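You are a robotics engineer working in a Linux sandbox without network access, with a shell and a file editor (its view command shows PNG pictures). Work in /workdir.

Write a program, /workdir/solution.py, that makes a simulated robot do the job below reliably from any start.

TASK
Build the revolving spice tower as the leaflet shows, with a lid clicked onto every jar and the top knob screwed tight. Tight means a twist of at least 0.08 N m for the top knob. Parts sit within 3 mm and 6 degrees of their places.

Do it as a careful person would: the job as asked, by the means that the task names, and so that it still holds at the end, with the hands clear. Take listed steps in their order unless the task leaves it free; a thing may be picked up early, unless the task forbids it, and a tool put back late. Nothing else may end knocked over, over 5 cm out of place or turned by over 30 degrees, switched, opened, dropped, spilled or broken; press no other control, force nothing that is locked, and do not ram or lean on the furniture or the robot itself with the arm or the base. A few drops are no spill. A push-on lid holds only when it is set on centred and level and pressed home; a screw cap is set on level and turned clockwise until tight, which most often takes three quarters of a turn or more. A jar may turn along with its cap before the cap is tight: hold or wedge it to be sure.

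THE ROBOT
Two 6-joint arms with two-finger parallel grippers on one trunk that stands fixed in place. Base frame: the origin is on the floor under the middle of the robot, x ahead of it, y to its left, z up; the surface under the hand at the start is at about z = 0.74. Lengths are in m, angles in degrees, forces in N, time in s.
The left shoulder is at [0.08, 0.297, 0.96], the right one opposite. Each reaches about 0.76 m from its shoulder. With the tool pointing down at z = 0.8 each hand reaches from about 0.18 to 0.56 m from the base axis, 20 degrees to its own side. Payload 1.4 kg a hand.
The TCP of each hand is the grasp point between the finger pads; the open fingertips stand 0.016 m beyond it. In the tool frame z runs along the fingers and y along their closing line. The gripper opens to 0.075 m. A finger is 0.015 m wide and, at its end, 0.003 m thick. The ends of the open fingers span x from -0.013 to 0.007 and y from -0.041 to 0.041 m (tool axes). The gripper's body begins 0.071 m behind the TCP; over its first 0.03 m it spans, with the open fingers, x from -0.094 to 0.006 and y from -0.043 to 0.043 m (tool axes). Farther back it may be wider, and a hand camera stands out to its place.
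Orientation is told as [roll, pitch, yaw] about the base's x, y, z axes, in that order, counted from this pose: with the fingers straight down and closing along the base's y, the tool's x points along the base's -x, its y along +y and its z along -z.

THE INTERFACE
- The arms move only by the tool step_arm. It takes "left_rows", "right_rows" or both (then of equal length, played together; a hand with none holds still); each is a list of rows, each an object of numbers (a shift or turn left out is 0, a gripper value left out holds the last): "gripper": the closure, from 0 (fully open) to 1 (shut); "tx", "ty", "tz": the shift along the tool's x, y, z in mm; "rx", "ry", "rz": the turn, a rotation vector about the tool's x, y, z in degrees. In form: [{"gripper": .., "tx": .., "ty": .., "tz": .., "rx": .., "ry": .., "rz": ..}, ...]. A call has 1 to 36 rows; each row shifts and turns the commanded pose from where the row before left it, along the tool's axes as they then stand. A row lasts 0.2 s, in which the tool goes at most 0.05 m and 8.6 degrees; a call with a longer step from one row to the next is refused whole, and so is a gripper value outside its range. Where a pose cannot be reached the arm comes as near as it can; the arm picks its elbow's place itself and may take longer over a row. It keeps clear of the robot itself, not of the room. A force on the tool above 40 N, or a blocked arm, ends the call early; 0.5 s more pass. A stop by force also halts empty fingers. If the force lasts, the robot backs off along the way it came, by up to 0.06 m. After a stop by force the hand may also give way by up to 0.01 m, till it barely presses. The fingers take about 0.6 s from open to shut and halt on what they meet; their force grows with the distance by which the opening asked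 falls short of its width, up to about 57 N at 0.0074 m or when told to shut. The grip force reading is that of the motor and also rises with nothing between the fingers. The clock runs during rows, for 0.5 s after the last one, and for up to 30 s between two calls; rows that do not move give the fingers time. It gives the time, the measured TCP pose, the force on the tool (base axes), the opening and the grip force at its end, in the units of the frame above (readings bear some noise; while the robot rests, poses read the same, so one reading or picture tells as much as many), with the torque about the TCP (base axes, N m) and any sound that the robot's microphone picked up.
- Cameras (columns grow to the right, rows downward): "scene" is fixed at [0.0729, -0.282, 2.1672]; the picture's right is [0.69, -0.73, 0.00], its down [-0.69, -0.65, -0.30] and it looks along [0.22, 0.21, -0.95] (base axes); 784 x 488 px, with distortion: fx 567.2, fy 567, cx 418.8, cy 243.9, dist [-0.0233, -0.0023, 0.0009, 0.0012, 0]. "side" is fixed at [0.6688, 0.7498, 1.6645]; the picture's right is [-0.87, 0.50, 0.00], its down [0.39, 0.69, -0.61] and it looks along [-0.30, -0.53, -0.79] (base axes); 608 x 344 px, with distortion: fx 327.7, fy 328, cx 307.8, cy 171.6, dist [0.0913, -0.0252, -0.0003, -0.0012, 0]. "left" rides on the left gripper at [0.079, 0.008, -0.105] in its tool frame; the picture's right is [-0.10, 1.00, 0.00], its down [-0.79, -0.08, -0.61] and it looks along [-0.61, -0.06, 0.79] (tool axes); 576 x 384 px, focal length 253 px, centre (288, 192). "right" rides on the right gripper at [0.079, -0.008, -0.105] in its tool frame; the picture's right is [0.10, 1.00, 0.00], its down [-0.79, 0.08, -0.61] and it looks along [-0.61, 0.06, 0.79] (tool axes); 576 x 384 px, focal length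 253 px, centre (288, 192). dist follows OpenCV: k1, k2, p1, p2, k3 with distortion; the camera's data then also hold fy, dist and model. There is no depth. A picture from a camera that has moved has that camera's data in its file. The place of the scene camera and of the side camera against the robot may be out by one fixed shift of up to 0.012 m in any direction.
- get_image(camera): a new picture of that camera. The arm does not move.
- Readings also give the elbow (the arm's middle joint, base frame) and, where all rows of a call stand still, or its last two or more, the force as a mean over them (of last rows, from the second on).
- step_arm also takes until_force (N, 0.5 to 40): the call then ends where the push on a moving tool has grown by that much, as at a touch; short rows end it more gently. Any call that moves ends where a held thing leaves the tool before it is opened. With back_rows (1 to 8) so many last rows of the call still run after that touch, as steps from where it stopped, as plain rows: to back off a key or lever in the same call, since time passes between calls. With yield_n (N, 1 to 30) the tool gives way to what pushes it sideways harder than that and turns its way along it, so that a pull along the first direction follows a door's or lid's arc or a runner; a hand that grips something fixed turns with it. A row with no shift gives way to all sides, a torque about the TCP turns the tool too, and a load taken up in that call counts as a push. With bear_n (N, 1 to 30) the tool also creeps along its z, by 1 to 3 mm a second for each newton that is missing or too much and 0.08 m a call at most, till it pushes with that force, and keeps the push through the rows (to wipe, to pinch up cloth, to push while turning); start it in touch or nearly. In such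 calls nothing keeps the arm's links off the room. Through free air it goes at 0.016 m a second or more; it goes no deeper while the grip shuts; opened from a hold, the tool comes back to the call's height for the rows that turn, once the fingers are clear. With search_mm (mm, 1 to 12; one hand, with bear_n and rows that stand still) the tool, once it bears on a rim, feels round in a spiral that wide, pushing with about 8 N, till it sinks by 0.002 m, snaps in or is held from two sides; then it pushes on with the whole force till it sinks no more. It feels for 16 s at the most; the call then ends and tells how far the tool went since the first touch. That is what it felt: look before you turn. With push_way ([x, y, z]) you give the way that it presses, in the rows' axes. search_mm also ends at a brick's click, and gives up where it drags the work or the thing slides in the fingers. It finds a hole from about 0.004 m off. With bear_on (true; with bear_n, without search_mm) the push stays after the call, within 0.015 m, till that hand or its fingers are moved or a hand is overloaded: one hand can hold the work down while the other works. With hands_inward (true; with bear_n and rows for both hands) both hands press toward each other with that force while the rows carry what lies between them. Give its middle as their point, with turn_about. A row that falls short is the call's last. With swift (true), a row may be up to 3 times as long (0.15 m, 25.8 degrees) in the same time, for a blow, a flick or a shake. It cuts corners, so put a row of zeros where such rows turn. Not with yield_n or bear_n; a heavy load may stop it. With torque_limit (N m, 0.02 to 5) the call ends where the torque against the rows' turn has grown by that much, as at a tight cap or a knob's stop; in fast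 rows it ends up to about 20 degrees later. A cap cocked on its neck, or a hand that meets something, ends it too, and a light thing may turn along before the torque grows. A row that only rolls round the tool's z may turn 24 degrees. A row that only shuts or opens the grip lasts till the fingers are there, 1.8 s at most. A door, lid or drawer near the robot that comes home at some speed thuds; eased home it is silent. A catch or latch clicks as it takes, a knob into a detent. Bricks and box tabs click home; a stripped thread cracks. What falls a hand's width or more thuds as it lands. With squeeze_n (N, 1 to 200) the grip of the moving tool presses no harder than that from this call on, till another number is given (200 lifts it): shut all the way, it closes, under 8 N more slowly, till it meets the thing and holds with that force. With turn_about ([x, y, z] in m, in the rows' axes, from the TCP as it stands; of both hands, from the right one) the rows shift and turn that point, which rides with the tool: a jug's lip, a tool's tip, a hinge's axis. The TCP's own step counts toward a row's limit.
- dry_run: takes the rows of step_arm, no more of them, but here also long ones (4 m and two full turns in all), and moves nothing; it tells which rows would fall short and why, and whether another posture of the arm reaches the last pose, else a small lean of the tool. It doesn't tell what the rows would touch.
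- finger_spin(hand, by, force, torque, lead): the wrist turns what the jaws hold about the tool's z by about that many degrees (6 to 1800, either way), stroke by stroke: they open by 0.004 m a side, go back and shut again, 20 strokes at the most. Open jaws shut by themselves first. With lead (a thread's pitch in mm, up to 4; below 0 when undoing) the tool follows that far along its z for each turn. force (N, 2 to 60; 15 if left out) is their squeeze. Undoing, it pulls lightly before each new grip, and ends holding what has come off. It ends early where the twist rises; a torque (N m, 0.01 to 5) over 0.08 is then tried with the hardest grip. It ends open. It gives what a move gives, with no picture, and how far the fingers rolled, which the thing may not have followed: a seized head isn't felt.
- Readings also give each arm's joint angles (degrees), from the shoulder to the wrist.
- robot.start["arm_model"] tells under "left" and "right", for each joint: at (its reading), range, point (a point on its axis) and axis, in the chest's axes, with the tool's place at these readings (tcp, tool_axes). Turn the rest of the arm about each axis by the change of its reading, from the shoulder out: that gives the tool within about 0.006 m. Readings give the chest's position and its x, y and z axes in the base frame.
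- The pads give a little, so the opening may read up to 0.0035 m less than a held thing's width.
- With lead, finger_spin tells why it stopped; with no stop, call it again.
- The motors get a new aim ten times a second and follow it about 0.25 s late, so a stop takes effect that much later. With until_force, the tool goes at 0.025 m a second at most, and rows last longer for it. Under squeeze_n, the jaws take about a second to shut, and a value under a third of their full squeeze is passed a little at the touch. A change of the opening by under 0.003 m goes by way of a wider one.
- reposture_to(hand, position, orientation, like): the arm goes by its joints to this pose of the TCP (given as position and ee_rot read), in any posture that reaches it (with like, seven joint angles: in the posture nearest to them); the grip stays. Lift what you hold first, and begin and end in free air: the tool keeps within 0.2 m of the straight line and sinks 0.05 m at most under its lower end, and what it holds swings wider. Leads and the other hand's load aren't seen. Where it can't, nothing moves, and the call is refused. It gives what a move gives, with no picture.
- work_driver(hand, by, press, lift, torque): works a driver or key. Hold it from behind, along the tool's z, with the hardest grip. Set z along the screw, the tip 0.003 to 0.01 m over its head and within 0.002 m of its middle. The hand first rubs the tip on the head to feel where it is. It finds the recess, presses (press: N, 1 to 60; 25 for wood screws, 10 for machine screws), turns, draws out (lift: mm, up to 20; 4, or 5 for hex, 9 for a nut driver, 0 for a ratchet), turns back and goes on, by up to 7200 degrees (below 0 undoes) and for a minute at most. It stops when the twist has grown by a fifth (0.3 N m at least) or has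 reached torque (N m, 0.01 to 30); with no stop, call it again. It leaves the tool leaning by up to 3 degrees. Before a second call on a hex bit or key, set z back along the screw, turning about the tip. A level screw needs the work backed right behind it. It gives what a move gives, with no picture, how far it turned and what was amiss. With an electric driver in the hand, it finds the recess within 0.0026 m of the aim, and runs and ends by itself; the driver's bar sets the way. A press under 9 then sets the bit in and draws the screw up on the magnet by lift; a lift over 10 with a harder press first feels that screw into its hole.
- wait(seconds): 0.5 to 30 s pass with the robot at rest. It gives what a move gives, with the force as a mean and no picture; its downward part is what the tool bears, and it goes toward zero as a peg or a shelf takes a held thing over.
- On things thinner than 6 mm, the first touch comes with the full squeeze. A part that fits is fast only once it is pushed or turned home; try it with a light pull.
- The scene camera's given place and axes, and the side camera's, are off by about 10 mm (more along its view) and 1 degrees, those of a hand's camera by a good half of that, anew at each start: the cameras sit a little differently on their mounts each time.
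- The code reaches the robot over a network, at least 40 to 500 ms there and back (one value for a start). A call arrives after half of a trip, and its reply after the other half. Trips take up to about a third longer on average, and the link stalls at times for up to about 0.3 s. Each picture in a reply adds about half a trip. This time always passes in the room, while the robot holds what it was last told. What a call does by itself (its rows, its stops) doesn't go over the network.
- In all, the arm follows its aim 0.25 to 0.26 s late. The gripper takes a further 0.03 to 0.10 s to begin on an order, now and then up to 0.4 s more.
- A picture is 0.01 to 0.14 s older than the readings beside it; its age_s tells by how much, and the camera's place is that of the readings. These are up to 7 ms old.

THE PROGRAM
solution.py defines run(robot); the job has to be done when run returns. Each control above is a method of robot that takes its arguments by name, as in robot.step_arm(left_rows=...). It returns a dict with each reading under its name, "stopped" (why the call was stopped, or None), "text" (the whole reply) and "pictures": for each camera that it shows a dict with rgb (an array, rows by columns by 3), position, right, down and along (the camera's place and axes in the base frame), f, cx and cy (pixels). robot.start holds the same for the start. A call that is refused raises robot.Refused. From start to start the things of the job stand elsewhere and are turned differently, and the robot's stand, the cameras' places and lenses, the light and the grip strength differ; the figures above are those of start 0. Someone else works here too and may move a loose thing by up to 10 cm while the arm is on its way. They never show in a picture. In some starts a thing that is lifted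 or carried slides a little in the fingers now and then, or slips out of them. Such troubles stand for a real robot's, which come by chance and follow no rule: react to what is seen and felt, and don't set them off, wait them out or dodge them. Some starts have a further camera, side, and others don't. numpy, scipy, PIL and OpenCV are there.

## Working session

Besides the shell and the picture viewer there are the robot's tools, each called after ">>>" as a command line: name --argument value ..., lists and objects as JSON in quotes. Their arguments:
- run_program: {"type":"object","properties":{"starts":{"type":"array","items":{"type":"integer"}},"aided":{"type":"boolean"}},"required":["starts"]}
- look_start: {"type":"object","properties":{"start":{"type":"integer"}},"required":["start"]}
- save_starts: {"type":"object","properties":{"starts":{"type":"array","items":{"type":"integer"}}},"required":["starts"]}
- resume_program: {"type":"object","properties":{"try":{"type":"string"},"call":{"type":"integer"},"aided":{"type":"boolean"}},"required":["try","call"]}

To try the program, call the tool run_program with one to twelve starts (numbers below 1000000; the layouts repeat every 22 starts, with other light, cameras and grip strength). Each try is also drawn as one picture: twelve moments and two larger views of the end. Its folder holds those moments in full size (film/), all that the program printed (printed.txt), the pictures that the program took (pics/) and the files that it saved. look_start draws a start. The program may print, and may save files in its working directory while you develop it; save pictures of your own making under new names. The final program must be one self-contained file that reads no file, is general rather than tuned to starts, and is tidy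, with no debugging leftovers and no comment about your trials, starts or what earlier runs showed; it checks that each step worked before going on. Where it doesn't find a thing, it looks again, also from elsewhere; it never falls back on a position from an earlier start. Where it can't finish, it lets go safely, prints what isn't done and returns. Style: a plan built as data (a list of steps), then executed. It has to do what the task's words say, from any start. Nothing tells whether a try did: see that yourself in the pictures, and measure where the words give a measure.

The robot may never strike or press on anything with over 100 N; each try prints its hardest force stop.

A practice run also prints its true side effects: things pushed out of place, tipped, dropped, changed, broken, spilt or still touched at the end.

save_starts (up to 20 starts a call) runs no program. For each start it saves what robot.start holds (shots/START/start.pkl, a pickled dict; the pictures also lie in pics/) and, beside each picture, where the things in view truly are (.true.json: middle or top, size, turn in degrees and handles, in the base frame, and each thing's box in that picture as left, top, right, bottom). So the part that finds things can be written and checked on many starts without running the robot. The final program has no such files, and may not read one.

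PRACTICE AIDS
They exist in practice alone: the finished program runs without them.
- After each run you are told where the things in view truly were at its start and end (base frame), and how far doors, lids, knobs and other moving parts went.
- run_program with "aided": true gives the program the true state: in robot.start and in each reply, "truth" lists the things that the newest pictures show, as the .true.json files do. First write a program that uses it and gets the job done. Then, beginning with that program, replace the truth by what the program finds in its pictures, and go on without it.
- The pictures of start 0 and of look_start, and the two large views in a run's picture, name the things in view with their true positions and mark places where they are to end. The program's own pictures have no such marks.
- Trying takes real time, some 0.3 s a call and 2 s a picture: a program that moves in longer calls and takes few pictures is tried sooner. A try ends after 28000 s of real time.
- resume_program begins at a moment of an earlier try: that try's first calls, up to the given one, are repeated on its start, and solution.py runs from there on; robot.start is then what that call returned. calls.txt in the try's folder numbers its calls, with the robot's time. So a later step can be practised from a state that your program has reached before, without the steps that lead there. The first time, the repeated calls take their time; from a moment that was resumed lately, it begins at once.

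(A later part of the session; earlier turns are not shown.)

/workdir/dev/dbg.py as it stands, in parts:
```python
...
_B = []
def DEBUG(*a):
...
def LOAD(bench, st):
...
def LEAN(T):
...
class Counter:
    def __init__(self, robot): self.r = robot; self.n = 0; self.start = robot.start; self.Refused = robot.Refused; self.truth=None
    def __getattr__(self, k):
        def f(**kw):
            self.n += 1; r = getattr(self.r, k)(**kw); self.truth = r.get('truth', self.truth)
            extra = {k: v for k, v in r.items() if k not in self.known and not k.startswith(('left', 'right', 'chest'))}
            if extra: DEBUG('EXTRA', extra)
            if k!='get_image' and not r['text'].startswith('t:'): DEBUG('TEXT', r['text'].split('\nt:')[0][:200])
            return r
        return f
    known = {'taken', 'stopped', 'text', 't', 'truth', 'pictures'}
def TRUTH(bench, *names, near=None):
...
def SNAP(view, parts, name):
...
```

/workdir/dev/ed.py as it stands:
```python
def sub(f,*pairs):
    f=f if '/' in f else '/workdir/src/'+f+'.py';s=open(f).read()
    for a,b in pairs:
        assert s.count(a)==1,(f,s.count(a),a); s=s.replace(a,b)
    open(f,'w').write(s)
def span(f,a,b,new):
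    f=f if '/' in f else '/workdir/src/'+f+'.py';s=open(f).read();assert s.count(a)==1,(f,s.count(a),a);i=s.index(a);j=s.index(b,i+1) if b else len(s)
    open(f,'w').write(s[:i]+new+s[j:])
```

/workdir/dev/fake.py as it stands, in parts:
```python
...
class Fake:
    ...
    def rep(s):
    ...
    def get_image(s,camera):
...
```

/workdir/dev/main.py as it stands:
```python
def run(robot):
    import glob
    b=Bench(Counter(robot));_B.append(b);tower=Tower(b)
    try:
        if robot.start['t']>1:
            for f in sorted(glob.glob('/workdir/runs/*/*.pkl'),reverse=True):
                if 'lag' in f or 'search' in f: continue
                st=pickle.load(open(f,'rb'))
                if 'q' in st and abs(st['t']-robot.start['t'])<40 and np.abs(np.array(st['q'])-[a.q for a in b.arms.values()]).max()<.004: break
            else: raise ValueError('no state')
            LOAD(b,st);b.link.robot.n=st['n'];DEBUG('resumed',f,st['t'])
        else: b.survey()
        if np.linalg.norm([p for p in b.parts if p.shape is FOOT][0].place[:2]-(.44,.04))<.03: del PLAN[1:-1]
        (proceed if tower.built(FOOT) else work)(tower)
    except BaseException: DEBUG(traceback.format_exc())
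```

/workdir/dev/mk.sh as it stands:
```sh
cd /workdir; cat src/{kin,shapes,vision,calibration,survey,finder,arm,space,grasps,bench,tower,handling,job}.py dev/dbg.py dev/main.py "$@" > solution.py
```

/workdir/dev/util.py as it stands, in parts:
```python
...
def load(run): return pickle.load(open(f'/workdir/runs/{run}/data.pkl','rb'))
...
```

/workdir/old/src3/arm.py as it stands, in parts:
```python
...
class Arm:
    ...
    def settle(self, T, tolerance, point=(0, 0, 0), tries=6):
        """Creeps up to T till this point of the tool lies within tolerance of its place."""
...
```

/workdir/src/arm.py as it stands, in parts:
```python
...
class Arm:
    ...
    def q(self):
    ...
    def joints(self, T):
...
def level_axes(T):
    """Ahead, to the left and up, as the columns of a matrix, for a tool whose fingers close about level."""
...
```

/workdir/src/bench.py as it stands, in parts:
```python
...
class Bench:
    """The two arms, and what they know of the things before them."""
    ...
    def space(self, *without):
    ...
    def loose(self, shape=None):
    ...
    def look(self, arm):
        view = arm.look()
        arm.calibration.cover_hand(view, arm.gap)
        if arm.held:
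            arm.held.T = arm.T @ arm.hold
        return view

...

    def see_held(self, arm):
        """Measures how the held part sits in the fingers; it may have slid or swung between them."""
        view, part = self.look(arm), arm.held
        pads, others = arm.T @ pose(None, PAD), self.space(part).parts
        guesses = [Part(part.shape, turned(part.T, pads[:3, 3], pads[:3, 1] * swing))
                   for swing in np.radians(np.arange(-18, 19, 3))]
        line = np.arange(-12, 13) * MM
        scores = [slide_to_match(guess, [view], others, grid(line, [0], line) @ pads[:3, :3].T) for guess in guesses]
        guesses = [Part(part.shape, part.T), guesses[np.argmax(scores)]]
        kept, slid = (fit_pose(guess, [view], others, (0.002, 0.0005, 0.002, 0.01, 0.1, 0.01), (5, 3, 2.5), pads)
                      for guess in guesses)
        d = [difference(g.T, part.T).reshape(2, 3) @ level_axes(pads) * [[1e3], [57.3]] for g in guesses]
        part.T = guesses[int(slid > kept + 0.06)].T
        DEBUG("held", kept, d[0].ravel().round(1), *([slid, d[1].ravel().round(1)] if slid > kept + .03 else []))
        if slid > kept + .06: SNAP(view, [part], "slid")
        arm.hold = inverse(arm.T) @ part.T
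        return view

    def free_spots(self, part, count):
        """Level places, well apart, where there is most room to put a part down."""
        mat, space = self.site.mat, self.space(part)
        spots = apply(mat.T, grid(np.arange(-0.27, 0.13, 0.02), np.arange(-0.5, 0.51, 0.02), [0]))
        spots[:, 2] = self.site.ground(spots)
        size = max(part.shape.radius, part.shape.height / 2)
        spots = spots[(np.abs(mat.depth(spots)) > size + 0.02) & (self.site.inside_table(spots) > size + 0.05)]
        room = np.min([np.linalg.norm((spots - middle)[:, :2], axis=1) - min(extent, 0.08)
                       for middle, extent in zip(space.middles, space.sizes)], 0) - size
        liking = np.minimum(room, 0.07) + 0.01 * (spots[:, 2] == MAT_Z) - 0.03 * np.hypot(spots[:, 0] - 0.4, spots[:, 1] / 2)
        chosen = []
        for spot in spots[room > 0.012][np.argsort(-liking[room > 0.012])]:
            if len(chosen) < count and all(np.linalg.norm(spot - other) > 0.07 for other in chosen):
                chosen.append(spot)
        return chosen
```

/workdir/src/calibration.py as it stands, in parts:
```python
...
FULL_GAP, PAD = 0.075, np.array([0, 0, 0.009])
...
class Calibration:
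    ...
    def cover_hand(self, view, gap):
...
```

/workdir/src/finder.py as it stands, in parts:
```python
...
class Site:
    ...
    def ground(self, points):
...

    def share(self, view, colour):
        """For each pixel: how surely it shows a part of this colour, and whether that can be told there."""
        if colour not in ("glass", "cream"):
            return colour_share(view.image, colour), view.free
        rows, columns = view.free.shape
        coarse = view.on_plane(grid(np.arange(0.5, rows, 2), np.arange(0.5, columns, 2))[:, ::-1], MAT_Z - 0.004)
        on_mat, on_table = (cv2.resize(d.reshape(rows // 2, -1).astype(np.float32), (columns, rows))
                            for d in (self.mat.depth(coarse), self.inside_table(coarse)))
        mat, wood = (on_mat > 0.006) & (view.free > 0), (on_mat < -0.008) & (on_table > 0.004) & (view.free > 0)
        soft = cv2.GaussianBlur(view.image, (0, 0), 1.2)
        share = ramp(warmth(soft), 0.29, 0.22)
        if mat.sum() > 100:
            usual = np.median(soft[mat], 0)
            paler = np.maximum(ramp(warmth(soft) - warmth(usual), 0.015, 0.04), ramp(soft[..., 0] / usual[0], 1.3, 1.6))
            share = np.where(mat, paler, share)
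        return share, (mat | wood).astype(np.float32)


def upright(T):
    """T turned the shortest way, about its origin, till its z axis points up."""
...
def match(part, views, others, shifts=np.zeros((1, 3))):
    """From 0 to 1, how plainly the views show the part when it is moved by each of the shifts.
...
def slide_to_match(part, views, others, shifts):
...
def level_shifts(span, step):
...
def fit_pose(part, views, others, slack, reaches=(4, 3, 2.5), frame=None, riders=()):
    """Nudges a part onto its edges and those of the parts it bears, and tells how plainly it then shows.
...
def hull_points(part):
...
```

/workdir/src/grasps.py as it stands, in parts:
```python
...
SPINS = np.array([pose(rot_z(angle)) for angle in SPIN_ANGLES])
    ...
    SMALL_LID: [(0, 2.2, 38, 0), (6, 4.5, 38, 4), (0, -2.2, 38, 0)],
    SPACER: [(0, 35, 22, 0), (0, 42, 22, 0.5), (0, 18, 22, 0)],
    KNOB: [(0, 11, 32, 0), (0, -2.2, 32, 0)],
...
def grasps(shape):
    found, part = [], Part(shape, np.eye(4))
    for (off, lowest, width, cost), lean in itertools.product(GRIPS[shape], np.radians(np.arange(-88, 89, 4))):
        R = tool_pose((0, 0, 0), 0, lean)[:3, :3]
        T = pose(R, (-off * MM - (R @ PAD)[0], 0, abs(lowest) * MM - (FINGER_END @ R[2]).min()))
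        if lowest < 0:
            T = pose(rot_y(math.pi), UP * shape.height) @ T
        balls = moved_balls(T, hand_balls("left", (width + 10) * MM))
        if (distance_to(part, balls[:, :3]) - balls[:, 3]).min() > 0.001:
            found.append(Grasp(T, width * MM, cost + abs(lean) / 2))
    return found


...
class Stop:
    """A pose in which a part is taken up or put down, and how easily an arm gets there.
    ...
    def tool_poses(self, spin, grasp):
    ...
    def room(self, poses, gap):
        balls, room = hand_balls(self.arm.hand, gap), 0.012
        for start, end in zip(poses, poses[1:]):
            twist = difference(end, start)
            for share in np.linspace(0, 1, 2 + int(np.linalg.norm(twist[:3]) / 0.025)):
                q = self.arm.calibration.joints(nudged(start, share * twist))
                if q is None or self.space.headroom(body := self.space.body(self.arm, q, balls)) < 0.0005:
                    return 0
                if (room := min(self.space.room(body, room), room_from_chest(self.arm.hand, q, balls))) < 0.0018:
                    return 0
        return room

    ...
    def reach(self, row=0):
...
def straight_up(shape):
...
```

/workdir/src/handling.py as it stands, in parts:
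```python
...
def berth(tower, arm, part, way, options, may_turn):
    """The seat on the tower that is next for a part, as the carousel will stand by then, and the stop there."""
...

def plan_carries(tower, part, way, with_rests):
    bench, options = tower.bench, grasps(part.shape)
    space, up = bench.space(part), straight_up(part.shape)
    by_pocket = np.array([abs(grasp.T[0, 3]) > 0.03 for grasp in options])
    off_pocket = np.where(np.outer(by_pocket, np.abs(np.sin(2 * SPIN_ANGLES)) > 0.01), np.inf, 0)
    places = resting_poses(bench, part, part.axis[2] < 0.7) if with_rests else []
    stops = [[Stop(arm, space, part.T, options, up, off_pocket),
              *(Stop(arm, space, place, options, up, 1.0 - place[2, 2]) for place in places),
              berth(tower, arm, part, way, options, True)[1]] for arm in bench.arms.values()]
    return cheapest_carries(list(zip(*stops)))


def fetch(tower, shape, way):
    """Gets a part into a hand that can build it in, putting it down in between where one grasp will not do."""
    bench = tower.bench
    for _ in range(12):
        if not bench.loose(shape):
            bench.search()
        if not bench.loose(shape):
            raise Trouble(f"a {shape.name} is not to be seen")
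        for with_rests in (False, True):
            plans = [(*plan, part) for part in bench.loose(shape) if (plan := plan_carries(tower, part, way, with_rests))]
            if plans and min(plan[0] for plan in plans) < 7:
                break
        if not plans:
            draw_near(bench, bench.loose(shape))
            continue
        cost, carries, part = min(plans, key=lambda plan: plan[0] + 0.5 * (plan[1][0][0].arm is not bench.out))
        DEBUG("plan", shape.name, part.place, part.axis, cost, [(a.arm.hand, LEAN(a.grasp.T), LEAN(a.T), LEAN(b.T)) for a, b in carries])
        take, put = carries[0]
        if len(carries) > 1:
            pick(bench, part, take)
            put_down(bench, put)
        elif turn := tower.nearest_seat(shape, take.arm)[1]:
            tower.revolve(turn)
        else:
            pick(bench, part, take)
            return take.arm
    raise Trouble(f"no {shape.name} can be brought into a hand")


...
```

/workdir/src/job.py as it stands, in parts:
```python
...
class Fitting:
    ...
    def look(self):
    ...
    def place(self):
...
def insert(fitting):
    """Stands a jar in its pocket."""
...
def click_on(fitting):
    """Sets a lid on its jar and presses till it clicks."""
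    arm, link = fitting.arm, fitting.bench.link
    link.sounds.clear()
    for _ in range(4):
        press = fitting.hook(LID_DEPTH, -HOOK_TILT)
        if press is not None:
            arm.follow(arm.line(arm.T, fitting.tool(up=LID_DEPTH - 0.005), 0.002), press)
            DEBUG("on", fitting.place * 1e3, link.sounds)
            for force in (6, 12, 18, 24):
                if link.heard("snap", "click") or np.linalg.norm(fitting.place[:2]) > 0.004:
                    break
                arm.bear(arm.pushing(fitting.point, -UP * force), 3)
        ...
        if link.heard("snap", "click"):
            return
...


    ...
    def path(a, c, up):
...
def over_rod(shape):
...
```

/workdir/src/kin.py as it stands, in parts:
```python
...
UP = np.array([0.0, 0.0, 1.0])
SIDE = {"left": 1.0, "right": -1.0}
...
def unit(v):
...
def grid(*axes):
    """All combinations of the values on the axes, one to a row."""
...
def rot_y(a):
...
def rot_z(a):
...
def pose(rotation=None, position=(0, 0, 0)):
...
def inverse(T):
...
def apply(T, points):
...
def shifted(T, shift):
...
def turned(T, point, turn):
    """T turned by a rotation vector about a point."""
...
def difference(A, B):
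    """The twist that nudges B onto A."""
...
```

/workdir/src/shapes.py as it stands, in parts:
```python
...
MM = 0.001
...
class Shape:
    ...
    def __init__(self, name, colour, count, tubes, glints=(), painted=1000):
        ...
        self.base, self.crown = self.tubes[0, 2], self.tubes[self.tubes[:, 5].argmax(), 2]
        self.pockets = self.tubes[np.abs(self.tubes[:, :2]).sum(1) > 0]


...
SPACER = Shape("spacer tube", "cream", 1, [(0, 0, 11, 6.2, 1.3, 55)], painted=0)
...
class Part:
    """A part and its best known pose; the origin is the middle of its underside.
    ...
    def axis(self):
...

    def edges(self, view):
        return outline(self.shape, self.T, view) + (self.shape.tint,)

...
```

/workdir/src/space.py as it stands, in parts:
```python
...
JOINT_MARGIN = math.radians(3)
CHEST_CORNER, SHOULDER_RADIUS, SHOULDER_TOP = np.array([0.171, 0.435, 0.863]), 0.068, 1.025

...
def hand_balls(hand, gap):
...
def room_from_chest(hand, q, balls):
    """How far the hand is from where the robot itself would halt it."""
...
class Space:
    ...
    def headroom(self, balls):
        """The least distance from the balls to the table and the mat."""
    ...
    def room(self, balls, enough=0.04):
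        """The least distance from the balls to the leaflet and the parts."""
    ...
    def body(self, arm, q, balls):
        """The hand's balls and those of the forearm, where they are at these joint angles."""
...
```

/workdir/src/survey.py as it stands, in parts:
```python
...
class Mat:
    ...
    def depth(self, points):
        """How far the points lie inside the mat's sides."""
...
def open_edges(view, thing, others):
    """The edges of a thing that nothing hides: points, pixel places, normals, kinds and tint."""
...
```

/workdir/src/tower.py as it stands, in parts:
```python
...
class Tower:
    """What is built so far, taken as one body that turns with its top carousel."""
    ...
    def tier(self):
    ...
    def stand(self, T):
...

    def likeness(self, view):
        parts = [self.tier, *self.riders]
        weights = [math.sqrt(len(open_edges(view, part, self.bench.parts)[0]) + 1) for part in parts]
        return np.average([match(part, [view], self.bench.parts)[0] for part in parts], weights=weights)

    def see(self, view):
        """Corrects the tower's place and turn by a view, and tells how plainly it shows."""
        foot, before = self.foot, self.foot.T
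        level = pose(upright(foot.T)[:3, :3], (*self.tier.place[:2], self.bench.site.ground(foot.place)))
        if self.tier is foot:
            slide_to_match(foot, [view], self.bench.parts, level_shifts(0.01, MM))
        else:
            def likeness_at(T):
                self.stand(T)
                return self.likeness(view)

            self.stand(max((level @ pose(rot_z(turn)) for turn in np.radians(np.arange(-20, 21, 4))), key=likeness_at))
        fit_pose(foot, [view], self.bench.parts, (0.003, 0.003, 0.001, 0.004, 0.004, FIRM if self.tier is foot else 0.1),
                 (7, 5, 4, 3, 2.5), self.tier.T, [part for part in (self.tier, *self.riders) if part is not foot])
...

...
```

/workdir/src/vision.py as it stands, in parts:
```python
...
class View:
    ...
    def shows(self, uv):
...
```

View /workdir/dev/v.png

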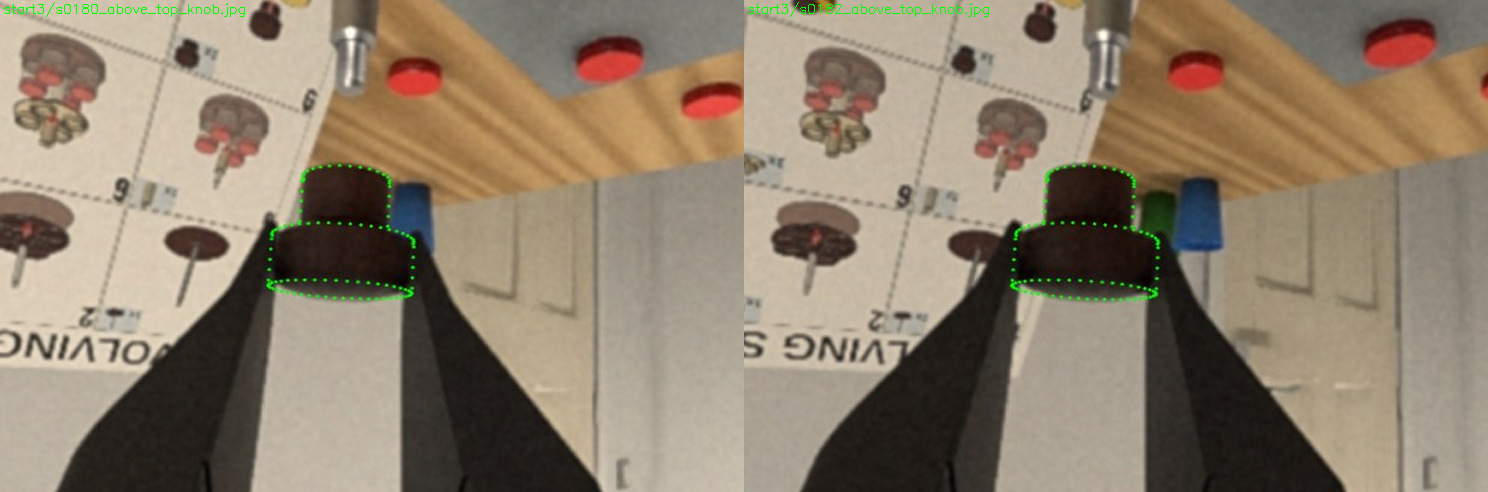

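```bash
cd /workdir && cat > /tmp/e.py <<'E'
import sys;sys.path.insert(0,'/workdir/dev')
from ed import *
span('bench','    def see_held(self, arm):','    def free_spots','''    def see_held(self, arm):
        """Measures how the held part sits in the fingers; it may have slid or swung between them.

        A picture tells little about a slide along the line of sight, so that has to show plainly to be believed.
        """
        view, part = self.look(arm), arm.held
        pads, closing, others = apply(arm.T, PAD), arm.T[:3, 1], self.space(part).parts
        across = unit(np.cross(closing, part.middle - view.eye))
        frame = pose(np.c_[across, closing, np.cross(across, closing)], pads)
        slides, guesses = grid(np.arange(-14, 15), [0], np.arange(-12, 13, 3)) * MM, []
        for swing in np.radians(np.arange(-24, 25, 3)):
            T, shifts = turned(part.T, pads, closing * swing), slides @ frame[:3, :3].T
            scores = match(Part(part.shape, T), [view], others, shifts) - np.abs(slides) @ (5, 0, 25) - 0.4 * abs(swing)
            guesses.append((scores.max(), shifted(T, shifts[scores.argmax()])))
        before, part.T = part.T, max(guesses, key=lambda guess: guess[0])[1]
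        score = fit_pose(part, [view], others, (0.001, 0.0005, 0.0001, 0.01, 0.02, 0.01), (4, 3, 2.5), frame)
        DEBUG("held", score, (d := difference(part.T, before).reshape(2, 3) @ level_axes(arm.T) * [[1e3], [57.3]]).ravel().round(1))
        if np.abs(d).max() > 3: SNAP(view, [part], "slid")
        arm.hold = inverse(arm.T) @ part.T
        return view

''')
sub('bench',("arm.calibration.cover_hand(view, arm.gap)","arm.calibration.cover_hand(view, arm.gap + 0.008 * bool(arm.held))"))
span('tower','    def likeness','        fit_pose(foot','''    def likeness(self, view):
        parts = {self.foot, self.tier, *self.riders}
        weights = [math.sqrt(len(open_edges(view, part, self.bench.parts)[0])) + 1e-6 for part in parts]
        return np.average([match(part, [view], self.bench.parts)[0] for part in parts], weights=weights)

    def see(self, view):
        """Corrects the tower's place and turn by a view, and tells how plainly it shows."""
        foot, before = self.foot, self.foot.T
        level = pose(upright(foot.T)[:3, :3], (*self.tier.place[:2], self.bench.site.ground(foot.place)))
        if self.tier is foot:
            slide_to_match(foot, [view], self.bench.parts, level_shifts(0.01, MM))
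        else:
            def likeness_at(turn):
                self.stand(level @ pose(rot_z(turn)))
                return self.likeness(view) - 0.1 * abs(turn)

            self.stand(level @ pose(rot_z(max(np.radians(np.arange(-20, 21, 4)), key=likeness_at))))
''')
sub('job',("for force in (6, 12, 18, 24):","for force in (4, 8, 12):"))
sub('space',("np.array([0.171, 0.435, 0.863])","np.array([0.176, 0.435, 0.868])"))
sub('/workdir/dev/dbg.py',("known = {'taken',","known = {'stops so far', 'taken',"))
sub('/workdir/dev/main.py',("    b=Bench(Counter(robot))","    if robot.start['t']>1: robot.start.setdefault('pictures',{}).update({h:robot.get_image(camera=h)['pictures'][h] for h in SIDE})\n    b=Bench(Counter(robot))"))
E
python /tmp/e.py && bash dev/mk.sh && python dev/fake.py 016_start22 p06 | tail -30 | cut -c1-160
```

```text
Traceback (most recent call last):
  File "/tmp/e.py", line 26, in <module>
    span('tower','    def likeness','        fit_pose(foot','''    def likeness(self, view):
    ~~~~^^^^^^^^^^^^^^^^^^^^^^^^^^^^^^^^^^^^^^^^^^^^^^^^^^^^^^^^^^^^^^^^^^^^^^^^^^^^^^^^^^^^
  File "/workdir/dev/ed.py", line 7, in span
    f=f if '/' in f else '/workdir/src/'+f+'.py';s=open(f).read();assert s.count(a)==1,(f,s.count(a),a);i=s.index(a);j=s.index(b,i+1) if b else len(s)
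                                                                         ^^^^^^^^^^^^^
AssertionError: ('/workdir/src/tower.py', 2, '    def likeness')
```

```bash
cd /workdir && python - <<'E'
s=open('/tmp/e.py').read()
i=s.index("span('bench'");j=s.index("span('tower'")
s=s[:i]+s[j:].replace("'    def likeness',","'    def likeness(self',")
exec(s)
E
bash dev/mk.sh && python dev/fake.py 016_start22 p06 | tail -12 | cut -c1-160
```

```text
    ~~~~~~~~~~~~~~~~~~~~~~~~~~~~~~~~~~~~~~~~^^^^^^^
  File "/workdir/solution.py", line 2225, in proceed
    arm = next((arm for arm in bench.arms.values() if arm.held), None) or fetch(tower, step.shape, step.way)
                                                                          ~~~~~^^^^^^^^^^^^^^^^^^^^^^^^^^^^^
  File "/workdir/solution.py", line 1992, in fetch
    draw_near(bench, bench.loose(shape))
    ~~~~~~~~~^^^^^^^^^^^^^^^^^^^^^^^^^^^
  File "/workdir/solution.py", line 2009, in draw_near
    raise Trouble(f"a {parts[0].shape.name} is out of reach")
Trouble: a spacer tube is out of reach

 real 35.30678868293762
```

```bash
cd /workdir && python - <<'E'
import sys;sys.path.insert(0,'/workdir/dev')
from ed import *
sub('space',("np.array([0.176, 0.435, 0.868])","np.array([0.171, 0.435, 0.863])"))
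sub('grasps',("""                if (room := min(self.space.room(body, room), room_from_chest(self.arm.hand, q, balls))) < 0.0018:
""","""                room = min(self.space.room(body, room), 0.0012 + room_from_chest(self.arm.hand, q, balls) / 3)
                if room < 0.0018:
"""))
E
bash dev/mk.sh && python dev/fake.py 016_start22 p06 | grep -E "plan|Trouble|TROUBLE|Error" | cut -c1-160
```

```text
0 plan red lid [0.47 0.39 0.75] [-0.  0.  1.] 2.84 [('left', 40, 40, 40)]
36 plan red lid [0.36 0.57 0.74] [0. 0. 1.] 2.796 [('left', 40, 40, 40)]
50 plan red lid [0.36 0.57 0.74] [0. 0. 1.] 2.796 [('left', 40, 40, 40)]
79 plan red lid [0.71 0.43 0.74] [-0.  0.  1.] 3.194 [('left', 44, 44, 44)]
92 plan red lid [0.71 0.43 0.74] [-0.  0.  1.] 3.194 [('left', 44, 44, 44)]
122 plan red lid [0.27 0.43 0.74] [-0.  0.  1.] 3.791 [('left', 40, 40, 40)]
136 plan red lid [0.27 0.43 0.74] [-0.  0.  1.] 3.791 [('left', 40, 40, 40)]
164 TROUBLE a spacer tube is out of reach 10 ['proceed', 'fetch', 'draw_near']
164 TROUBLE a spacer tube is out of reach 10 ['proceed', 'fetch', 'draw_near']
164 TROUBLE a spacer tube is out of reach 10 ['proceed', 'fetch', 'draw_near']
    raise Trouble(f"a {parts[0].shape.name} is out of reach")
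Trouble: a spacer tube is out of reach
```

```bash
cd /workdir && cat > dev/st.py <<'E'
# loads a saved state offline: b,tower = state('016_start22','p06')
import sys;sys.path.insert(0,'/workdir/dev')
from fake import *
import fake
def state(run,name):
    b=Bench(Counter(Fake()));fake._B[:]=[b];LOAD(b,pickle.load(open(f'/workdir/runs/{run}/{name}.pkl','rb')))
    for a in b.arms.values(): b.link.robot.r.T[a.hand]=a.command
    b.link.reply=b.link.robot.r.rep();return b,Tower(b)
E
cat > /tmp/t.py <<'E'
import sys;sys.path.insert(0,'/workdir/dev')
from st import *
b,t=state('016_start22','p06')
p=b.loose(SPACER)[0];print(p.place,p.axis,b.site.mat.T[:3,3],b.site.front)
o=grasps(SPACER)
for a in b.arms.values():
    s=Stop(a,b.space(p),p.T,o,straight_up(SPACER));print(a.hand,np.isfinite(s.costs).sum(),s.costs.min())
    for r in range(len(o)):
        if np.isfinite(s.costs[r]).any():
            c0=s.costs[r].min();x=s.reach(r);print(LEAN(o[r].T),round(c0,1),x and round(s.costs[r].min(),1),end=' | ')
    print()
    s=berth(t,a,p,over_rod(SPACER),o,True)[1]
    print('berth',[(LEAN(o[r].T)) for r in range(len(o)) if s.reach(r)])
E
python /tmp/t.py
```

```text
[0.3  0.08 0.75] [-1.    0.01 -0.02] [0.45 0.09 0.75] [[ 0.24 -0.54]
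 [ 0.25  0.72]]
left 401 0.162298219334161
-88 0.2 None | -84 0.2 None | -80 0.2 None | -76 0.2 None | -72 0.3 None | -68 0.3 None | -64 0.4 None | -60 0.5 None | -56 0.5 None | -52 0.6 None | -48 0.7 None | -44 0.8 None | -40 0.9 None | 52 1.9 None | 56 2.0 None | 60 2.2 None | 64 2.4 None | 68 2.6 None | 72 2.9 None | 76 3.5 None | 80 4.3 None | 84 4.5 None | -88 0.2 None | -84 0.2 None | -80 0.2 None | -76 0.3 None | -72 0.3 None | -68 0.3 None | -64 0.4 None | -60 0.5 None | -56 0.5 None | -52 0.6 None | -48 0.7 None | -44 0.9 None | -40 1.0 None | 52 1.7 None | 56 1.8 None | 60 1.9 None | 64 2.1 None | 68 2.3 None | 72 2.6 None | 76 2.9 None | 80 3.5 None | 84 4.3 None | 88 4.6 None | -88 0.2 None | -84 0.2 None | -80 0.2 None | -76 0.2 None | -72 0.3 None | -68 0.3 None | -64 0.4 None | -60 0.4 None | -56 0.5 None | -52 0.6 None | -48 0.6 None | -44 0.7 None | -40 0.8 None | 52 2.6 None | 56 2.7 None | 60 2.9 None | 64 3.2 None | 68 3.7 None | 72 4.5 None | 76 4.7 None | 
berth [-48, -44, -40, -36, -32, -28, -24, -20, 36, 40, 44, 48, 52, 56, 60, 64, 68, 72, 76, 80, -56, -52, -48, -44, -40, -36, -32, -28, -24, -20, 28, 32, 36, 40, 44, 48, 52, 56, 60, 64, 68, 72, 76, 80, 84, 48, 52, 56, 60, 64, 68, 72]
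right 440 0.3083839904219686
-88 0.3 None | -84 0.3 None | -80 0.4 None | -76 0.4 None | -72 0.5 None | -68 0.5 None | -64 0.6 None | -60 0.7 None | -56 0.7 None | -52 0.8 None | -48 0.9 None | -44 1.0 None | -40 1.2 None | 52 1.6 None | 56 1.6 None | 60 1.6 None | 64 1.7 None | 68 1.8 None | 72 1.9 None | 76 2.1 None | 80 2.3 None | 84 2.5 None | 88 3.1 None | -88 0.3 None | -84 0.4 None | -80 0.4 None | -76 0.4 None | -72 0.5 None | -68 0.5 None | -64 0.6 None | -60 0.7 None | -56 0.8 None | -52 0.8 None | -48 1.0 None | -44 1.1 None | -40 1.2 None | 52 1.5 None | 56 1.5 None | 60 1.5 None | 64 1.6 None | 68 1.6 None | 72 1.8 None | 76 1.9 None | 80 2.1 None | 84 2.3 None | 88 2.6 None | -88 0.3 None | -84 0.3 None | -80 0.4 None | -76 0.4 None | -72 0.4 None | -68 0.5 None | -64 0.5 None | -60 0.6 None | -56 0.7 None | -52 0.8 None | -48 0.9 None | -44 1.0 None | -40 1.1 None | 52 1.9 None | 56 1.9 None | 60 2.0 None | 64 2.0 None | 68 2.2 None | 72 2.3 None | 76 2.5 None | 80 2.7 None | 84 3.2 None | 
berth [40, 44, 48, 52, 56, 60, 64, 68, 72, 76, 80, -56, 40, 44, 48, 52, 56, 60, 64, 68, 72, 76, 80, 84, 48, 52, 56, 60, 64, 68, 72]
```

```bash
cd /workdir && grep -n "def polish" -A32 src/survey.py | head -60; grep -n "slack(" src/*.py
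```

```text
223:    def polish(self, slack, reaches):
224-        """Adjusts everything to the edges of the mat and of these parts."""
225-        for reach in reaches:
226-            sightings = [seen for view in self.views for thing in [*slack, self.mat]
227-                         if (seen := sight(view, thing, slack, reach))]
228-            self.adjust(sightings, slack, reach / 4)
229-        return sightings
230-
231-    def begin(self, overhead):
232-        """A first calibration, on the lids and the sides of the mat."""
233-        lids, sightings = [], []
234-        for shape, uv in lid_blobs(overhead):
235-            lid = Part(shape, pose(None, overhead.on_plane(uv, MAT_Z + 0.003) - UP * shape.height / 2))
236-            lid.T[2, 3] = np.interp(self.mat.depth(lid.place), (-0.02, 0.005), (TABLE_Z, MAT_Z))
237-            lids.append(lid)
238-            sightings.append(Sighting(overhead, lid, np.tile(UP * shape.height / 2, (2, 1)), uv, np.eye(2), 0.7))
239-        for hand in self.calibrations:
240-            sightings += self.match_lids(hand, lids)
241-        lids = [lid for lid in lids if sum(seen.thing is lid for seen in sightings) > 1]
242-        sightings = [seen for seen in sightings if seen.thing in lids]
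243-        sightings.append(sight(overhead, self.mat, lids, 8))
244-        slack = {lid: (1, 1, FIRM, FIRM, FIRM, FIRM) for lid in lids}
245-        for tolerance in (100, 10, 3):
246-            self.adjust(sightings, slack, tolerance)
247-        for lid in lids:
248-            if -0.03 < self.mat.depth(lid.place) < 0.01:
249-                slack[lid] = (1, 1, 0.003, 0.1, 0.1, FIRM)
250-        return self.polish(slack, (10, 6, 4, 3))
src/bench.py:109:        S = survey.polish({part: self.site.slack(part) for part in self.parts}, (4, 3, 2.5))
src/finder.py:76:    def slack(self, part):
src/finder.py:188:                fit_pose(guesses[k], views, others, site.slack(guesses[k]))
src/finder.py:189:                results.append((fit_pose(guesses[k], views, others, site.slack(guesses[k])), guesses[k]))
```

```bash
cd /workdir && python - <<'E'
import sys;sys.path.insert(0,'/workdir/dev')
from ed import *
sub('finder',("    def share(self, view, colour):",'''    def settle(self, part):
        """Raises a part that was fitted as sunk into the bench."""
        points = np.vstack(hull_points(part))
        part.T = shifted(part.T, UP * max(self.ground(points).min() - points[:, 2].min(), 0))

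    def share(self, view, colour):'''))
sub('handling',("    space, up = bench.space(part), straight_up(part.shape)\n","    space, up = bench.space(part), straight_up(part.shape)\n    bench.site.settle(part)\n"))
sub('grasps',("(0, 18, 22, 0)],","(0, 18, 22, 0), (3, 35, 22, 2), (3, 18, 22, 2)],"))
E
bash dev/mk.sh && python dev/fake.py 016_start22 p06 | grep -E "plan|Trouble|TROUBLE|Error" | cut -c1-160 | tail -n +8 | awk '!s[$3 $4 $5 $6 $7]++'
```

```text
164 TROUBLE a spacer tube is out of reach 10 ['proceed', 'fetch', 'draw_near']
    raise Trouble(f"a {parts[0].shape.name} is out of reach")
Trouble: a spacer tube is out of reach
```

```bash
cd /workdir && cat > /tmp/t.py <<'E'
import sys;sys.path.insert(0,'/workdir/dev')
from st import *
np.set_printoptions(precision=4)
b,t=state('016_start22','p06')
p=b.loose(SPACER)[0];b.site.settle(p);print(p.place,p.axis,b.site.mat.depth(p.place))
print([(q.shape.name,q.place) for q in b.parts if np.linalg.norm(q.place-p.place)<.2])
o=grasps(SPACER)
for a in b.arms.values():
    s=Stop(a,b.space(p),p.T,o,straight_up(SPACER))
    for r in range(0,len(o),3):
        if np.isfinite(s.costs[r]).any():
            c=s.costs[r].argmin();T=s.tool_poses(SPINS[c],o[r].T)[0];q=a.joints(T);B=hand_balls(a.hand,.032);body=s.space.body(a,q,B)
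            print(a.hand,LEAN(o[r].T),LEAN(T),(np.array([s.space.headroom(body),s.space.room(body),room_from_chest(a.hand,q,B)])*1e3).round(1))
E
python /tmp/t.py | head -30
```

```text
[0.3002 0.0846 0.7521] [-0.9998  0.0066 -0.0194] -0.002859054460236987
[('yellow lid', array([ 0.3515, -0.0209,  0.749 ])), ('large carousel', array([0.4841, 0.0941, 0.7668])), ('foot', array([0.4842, 0.0942, 0.7489])), ('top knob', array([0.3387, 0.1816, 0.749 ])), ('small jar', array([ 0.328 , -0.0852,  0.749 ])), ('large jar', array([0.4477, 0.1222, 0.7709])), ('spacer tube', array([0.3002, 0.0846, 0.7521])), ('large jar', array([0.456 , 0.0577, 0.7706]))]
left -88 3 [  3.6  40.  -16.1]
left -76 15 [  2.8  40.  -20. ]
left -64 27 [  2.4  40.  -20. ]
left -52 39 [  2.2  40.  -20. ]
left -40 51 [  2.4  40.  -26.9]
left 56 -35 [  1.9  40.  -42. ]
left 68 -23 [  2.3  40.  -42. ]
left 80 -12 [ -3.1  40.  -22.7]
left -88 3 [  3.6  40.  -20. ]
left -76 15 [  2.9  40.  -20. ]
left -64 27 [  2.2  40.  -20. ]
left -52 39 [  2.1  40.  -20. ]
left -40 51 [  2.2  40.  -31.9]
left 56 -35 [  1.8  40.  -42. ]
left 68 -23 [  2.2  40.  -42. ]
left 80 -12 [ -1.4  40.  -27.9]
left -88 3 [ 3.9 40.   1.2]
left -76 15 [  3.2  40.  -20. ]
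left -64 27 [  2.7  40.  -20. ]
left -52 39 [  2.5  40.  -20. ]
left -40 51 [  2.7  40.  -20. ]
left 56 -35 [  2.3  40.  -42. ]
left 68 -24 [ -1.6  40.  -30.6]
left -88 3 [  0.6  40.  -16. ]
left -76 15 [ -0.2  40.  -20. ]
left -64 27 [ -0.6  40.  -20. ]
left -52 39 [ -0.8  40.  -20. ]
left 56 -35 [  4.9  40.  -42. ]
```

```bash
cd /workdir && python - <<'E'
import sys;sys.path.insert(0,'/workdir/dev')
from ed import *
sub('handling',("def plan_carries(tower, part, way, with_rests):","def plan_carries(tower, part, T, way, with_rests):"),
("    bench.site.settle(part)\n",""),("Stop(arm, space, part.T, options, up, off_pocket)","Stop(arm, space, T, options, up, off_pocket)"),
("""            plans = [(*plan, part) for part in bench.loose(shape) if (plan := plan_carries(tower, part, way, with_rests))]
""","""            plans = [(*plan, part, T) for part in bench.loose(shape) for T in part.readings()
                     if (plan := plan_carries(tower, part, T, way, with_rests))]
"""),("        cost, carries, part = min(","        cost, carries, part, part.T = min("),
("        for with_rests in (False, True):\n            plans","        for part in bench.loose(shape):\n            bench.site.settle(part)\n        for with_rests in (False, True):\n            plans"))
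sub('shapes',("    def edges(self, view):",'''    def readings(self):
        """The poses that the part may be taken to have: either end of a lying tube may be its top."""
        ends = 2 if self.shape is SPACER and self.axis[2] < 0.7 else 1
        return [self.T, self.T @ self.shape.flip][:ends]

    def edges(self, view):'''),("        self.pockets = self","        self.flip = pose(rot_y(math.pi), UP * self.height)\n        self.pockets = self"))
sub('grasps',("pose(rot_y(math.pi), UP * shape.height) @ T","shape.flip @ T"))
E
bash dev/mk.sh && python dev/fake.py 016_start22 p06 | grep -E "plan|Trouble|TROUBLE|Error" | cut -c1-160 | tail -n +8 | awk '!s[$3 $4 $5 $6 $7]++'
```

```text
164 plan spacer tube [0.25 0.08 0.75] [ 1.   -0.01  0.02] 3.912 [('left', 72, -17, 72)]
210 plan small carousel [ 0.52 -0.09  0.75] [-0.  0.  1.] 2.796 [('left', 44, 44, 44)]
247 plan small jar [ 0.33 -0.09  0.75] [-0.  0.  1.] 2.599 [('left', 12, 12, 12)]
275 plan small jar [ 0.41 -0.1   0.75] [-0.  0.  1.] 2.715 [('left', 28, 28, 28)]
319 plan small jar [ 0.5  -0.19  0.75] [-0.  0.  1.] 2.748 [('right', 32, 32, 32)]
368 plan small jar [ 0.71 -0.17  0.74] [-0. -0.  1.] 3.008 [('right', 52, 52, 52)]
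413 plan yellow lid [ 0.35 -0.02  0.75] [ 0. -0.  1.] 2.772 [('left', 28, 28, 28)]
453 plan yellow lid [ 0.41 -0.17  0.75] [-0. -0.  1.] 2.771 [('left', 36, 36, 36)]
496 plan yellow lid [ 0.36 -0.26  0.75] [-0.  0.  1.] 2.872 [('left', 48, 48, 48)]
540 plan yellow lid [ 0.28 -0.27  0.74] [-0. -0.  1.] 5.112 [('right', 0, 0, 0), ('left', 28, 28, 28)]
567 plan yellow lid [ 0.34 -0.11  0.75] [-0.  0.  1.] 2.695 [('left', 28, 28, 28)]
627 plan top knob [0.34 0.18 0.75] [0. 0. 1.] 2.646 [('left', 28, 28, 28)]
```

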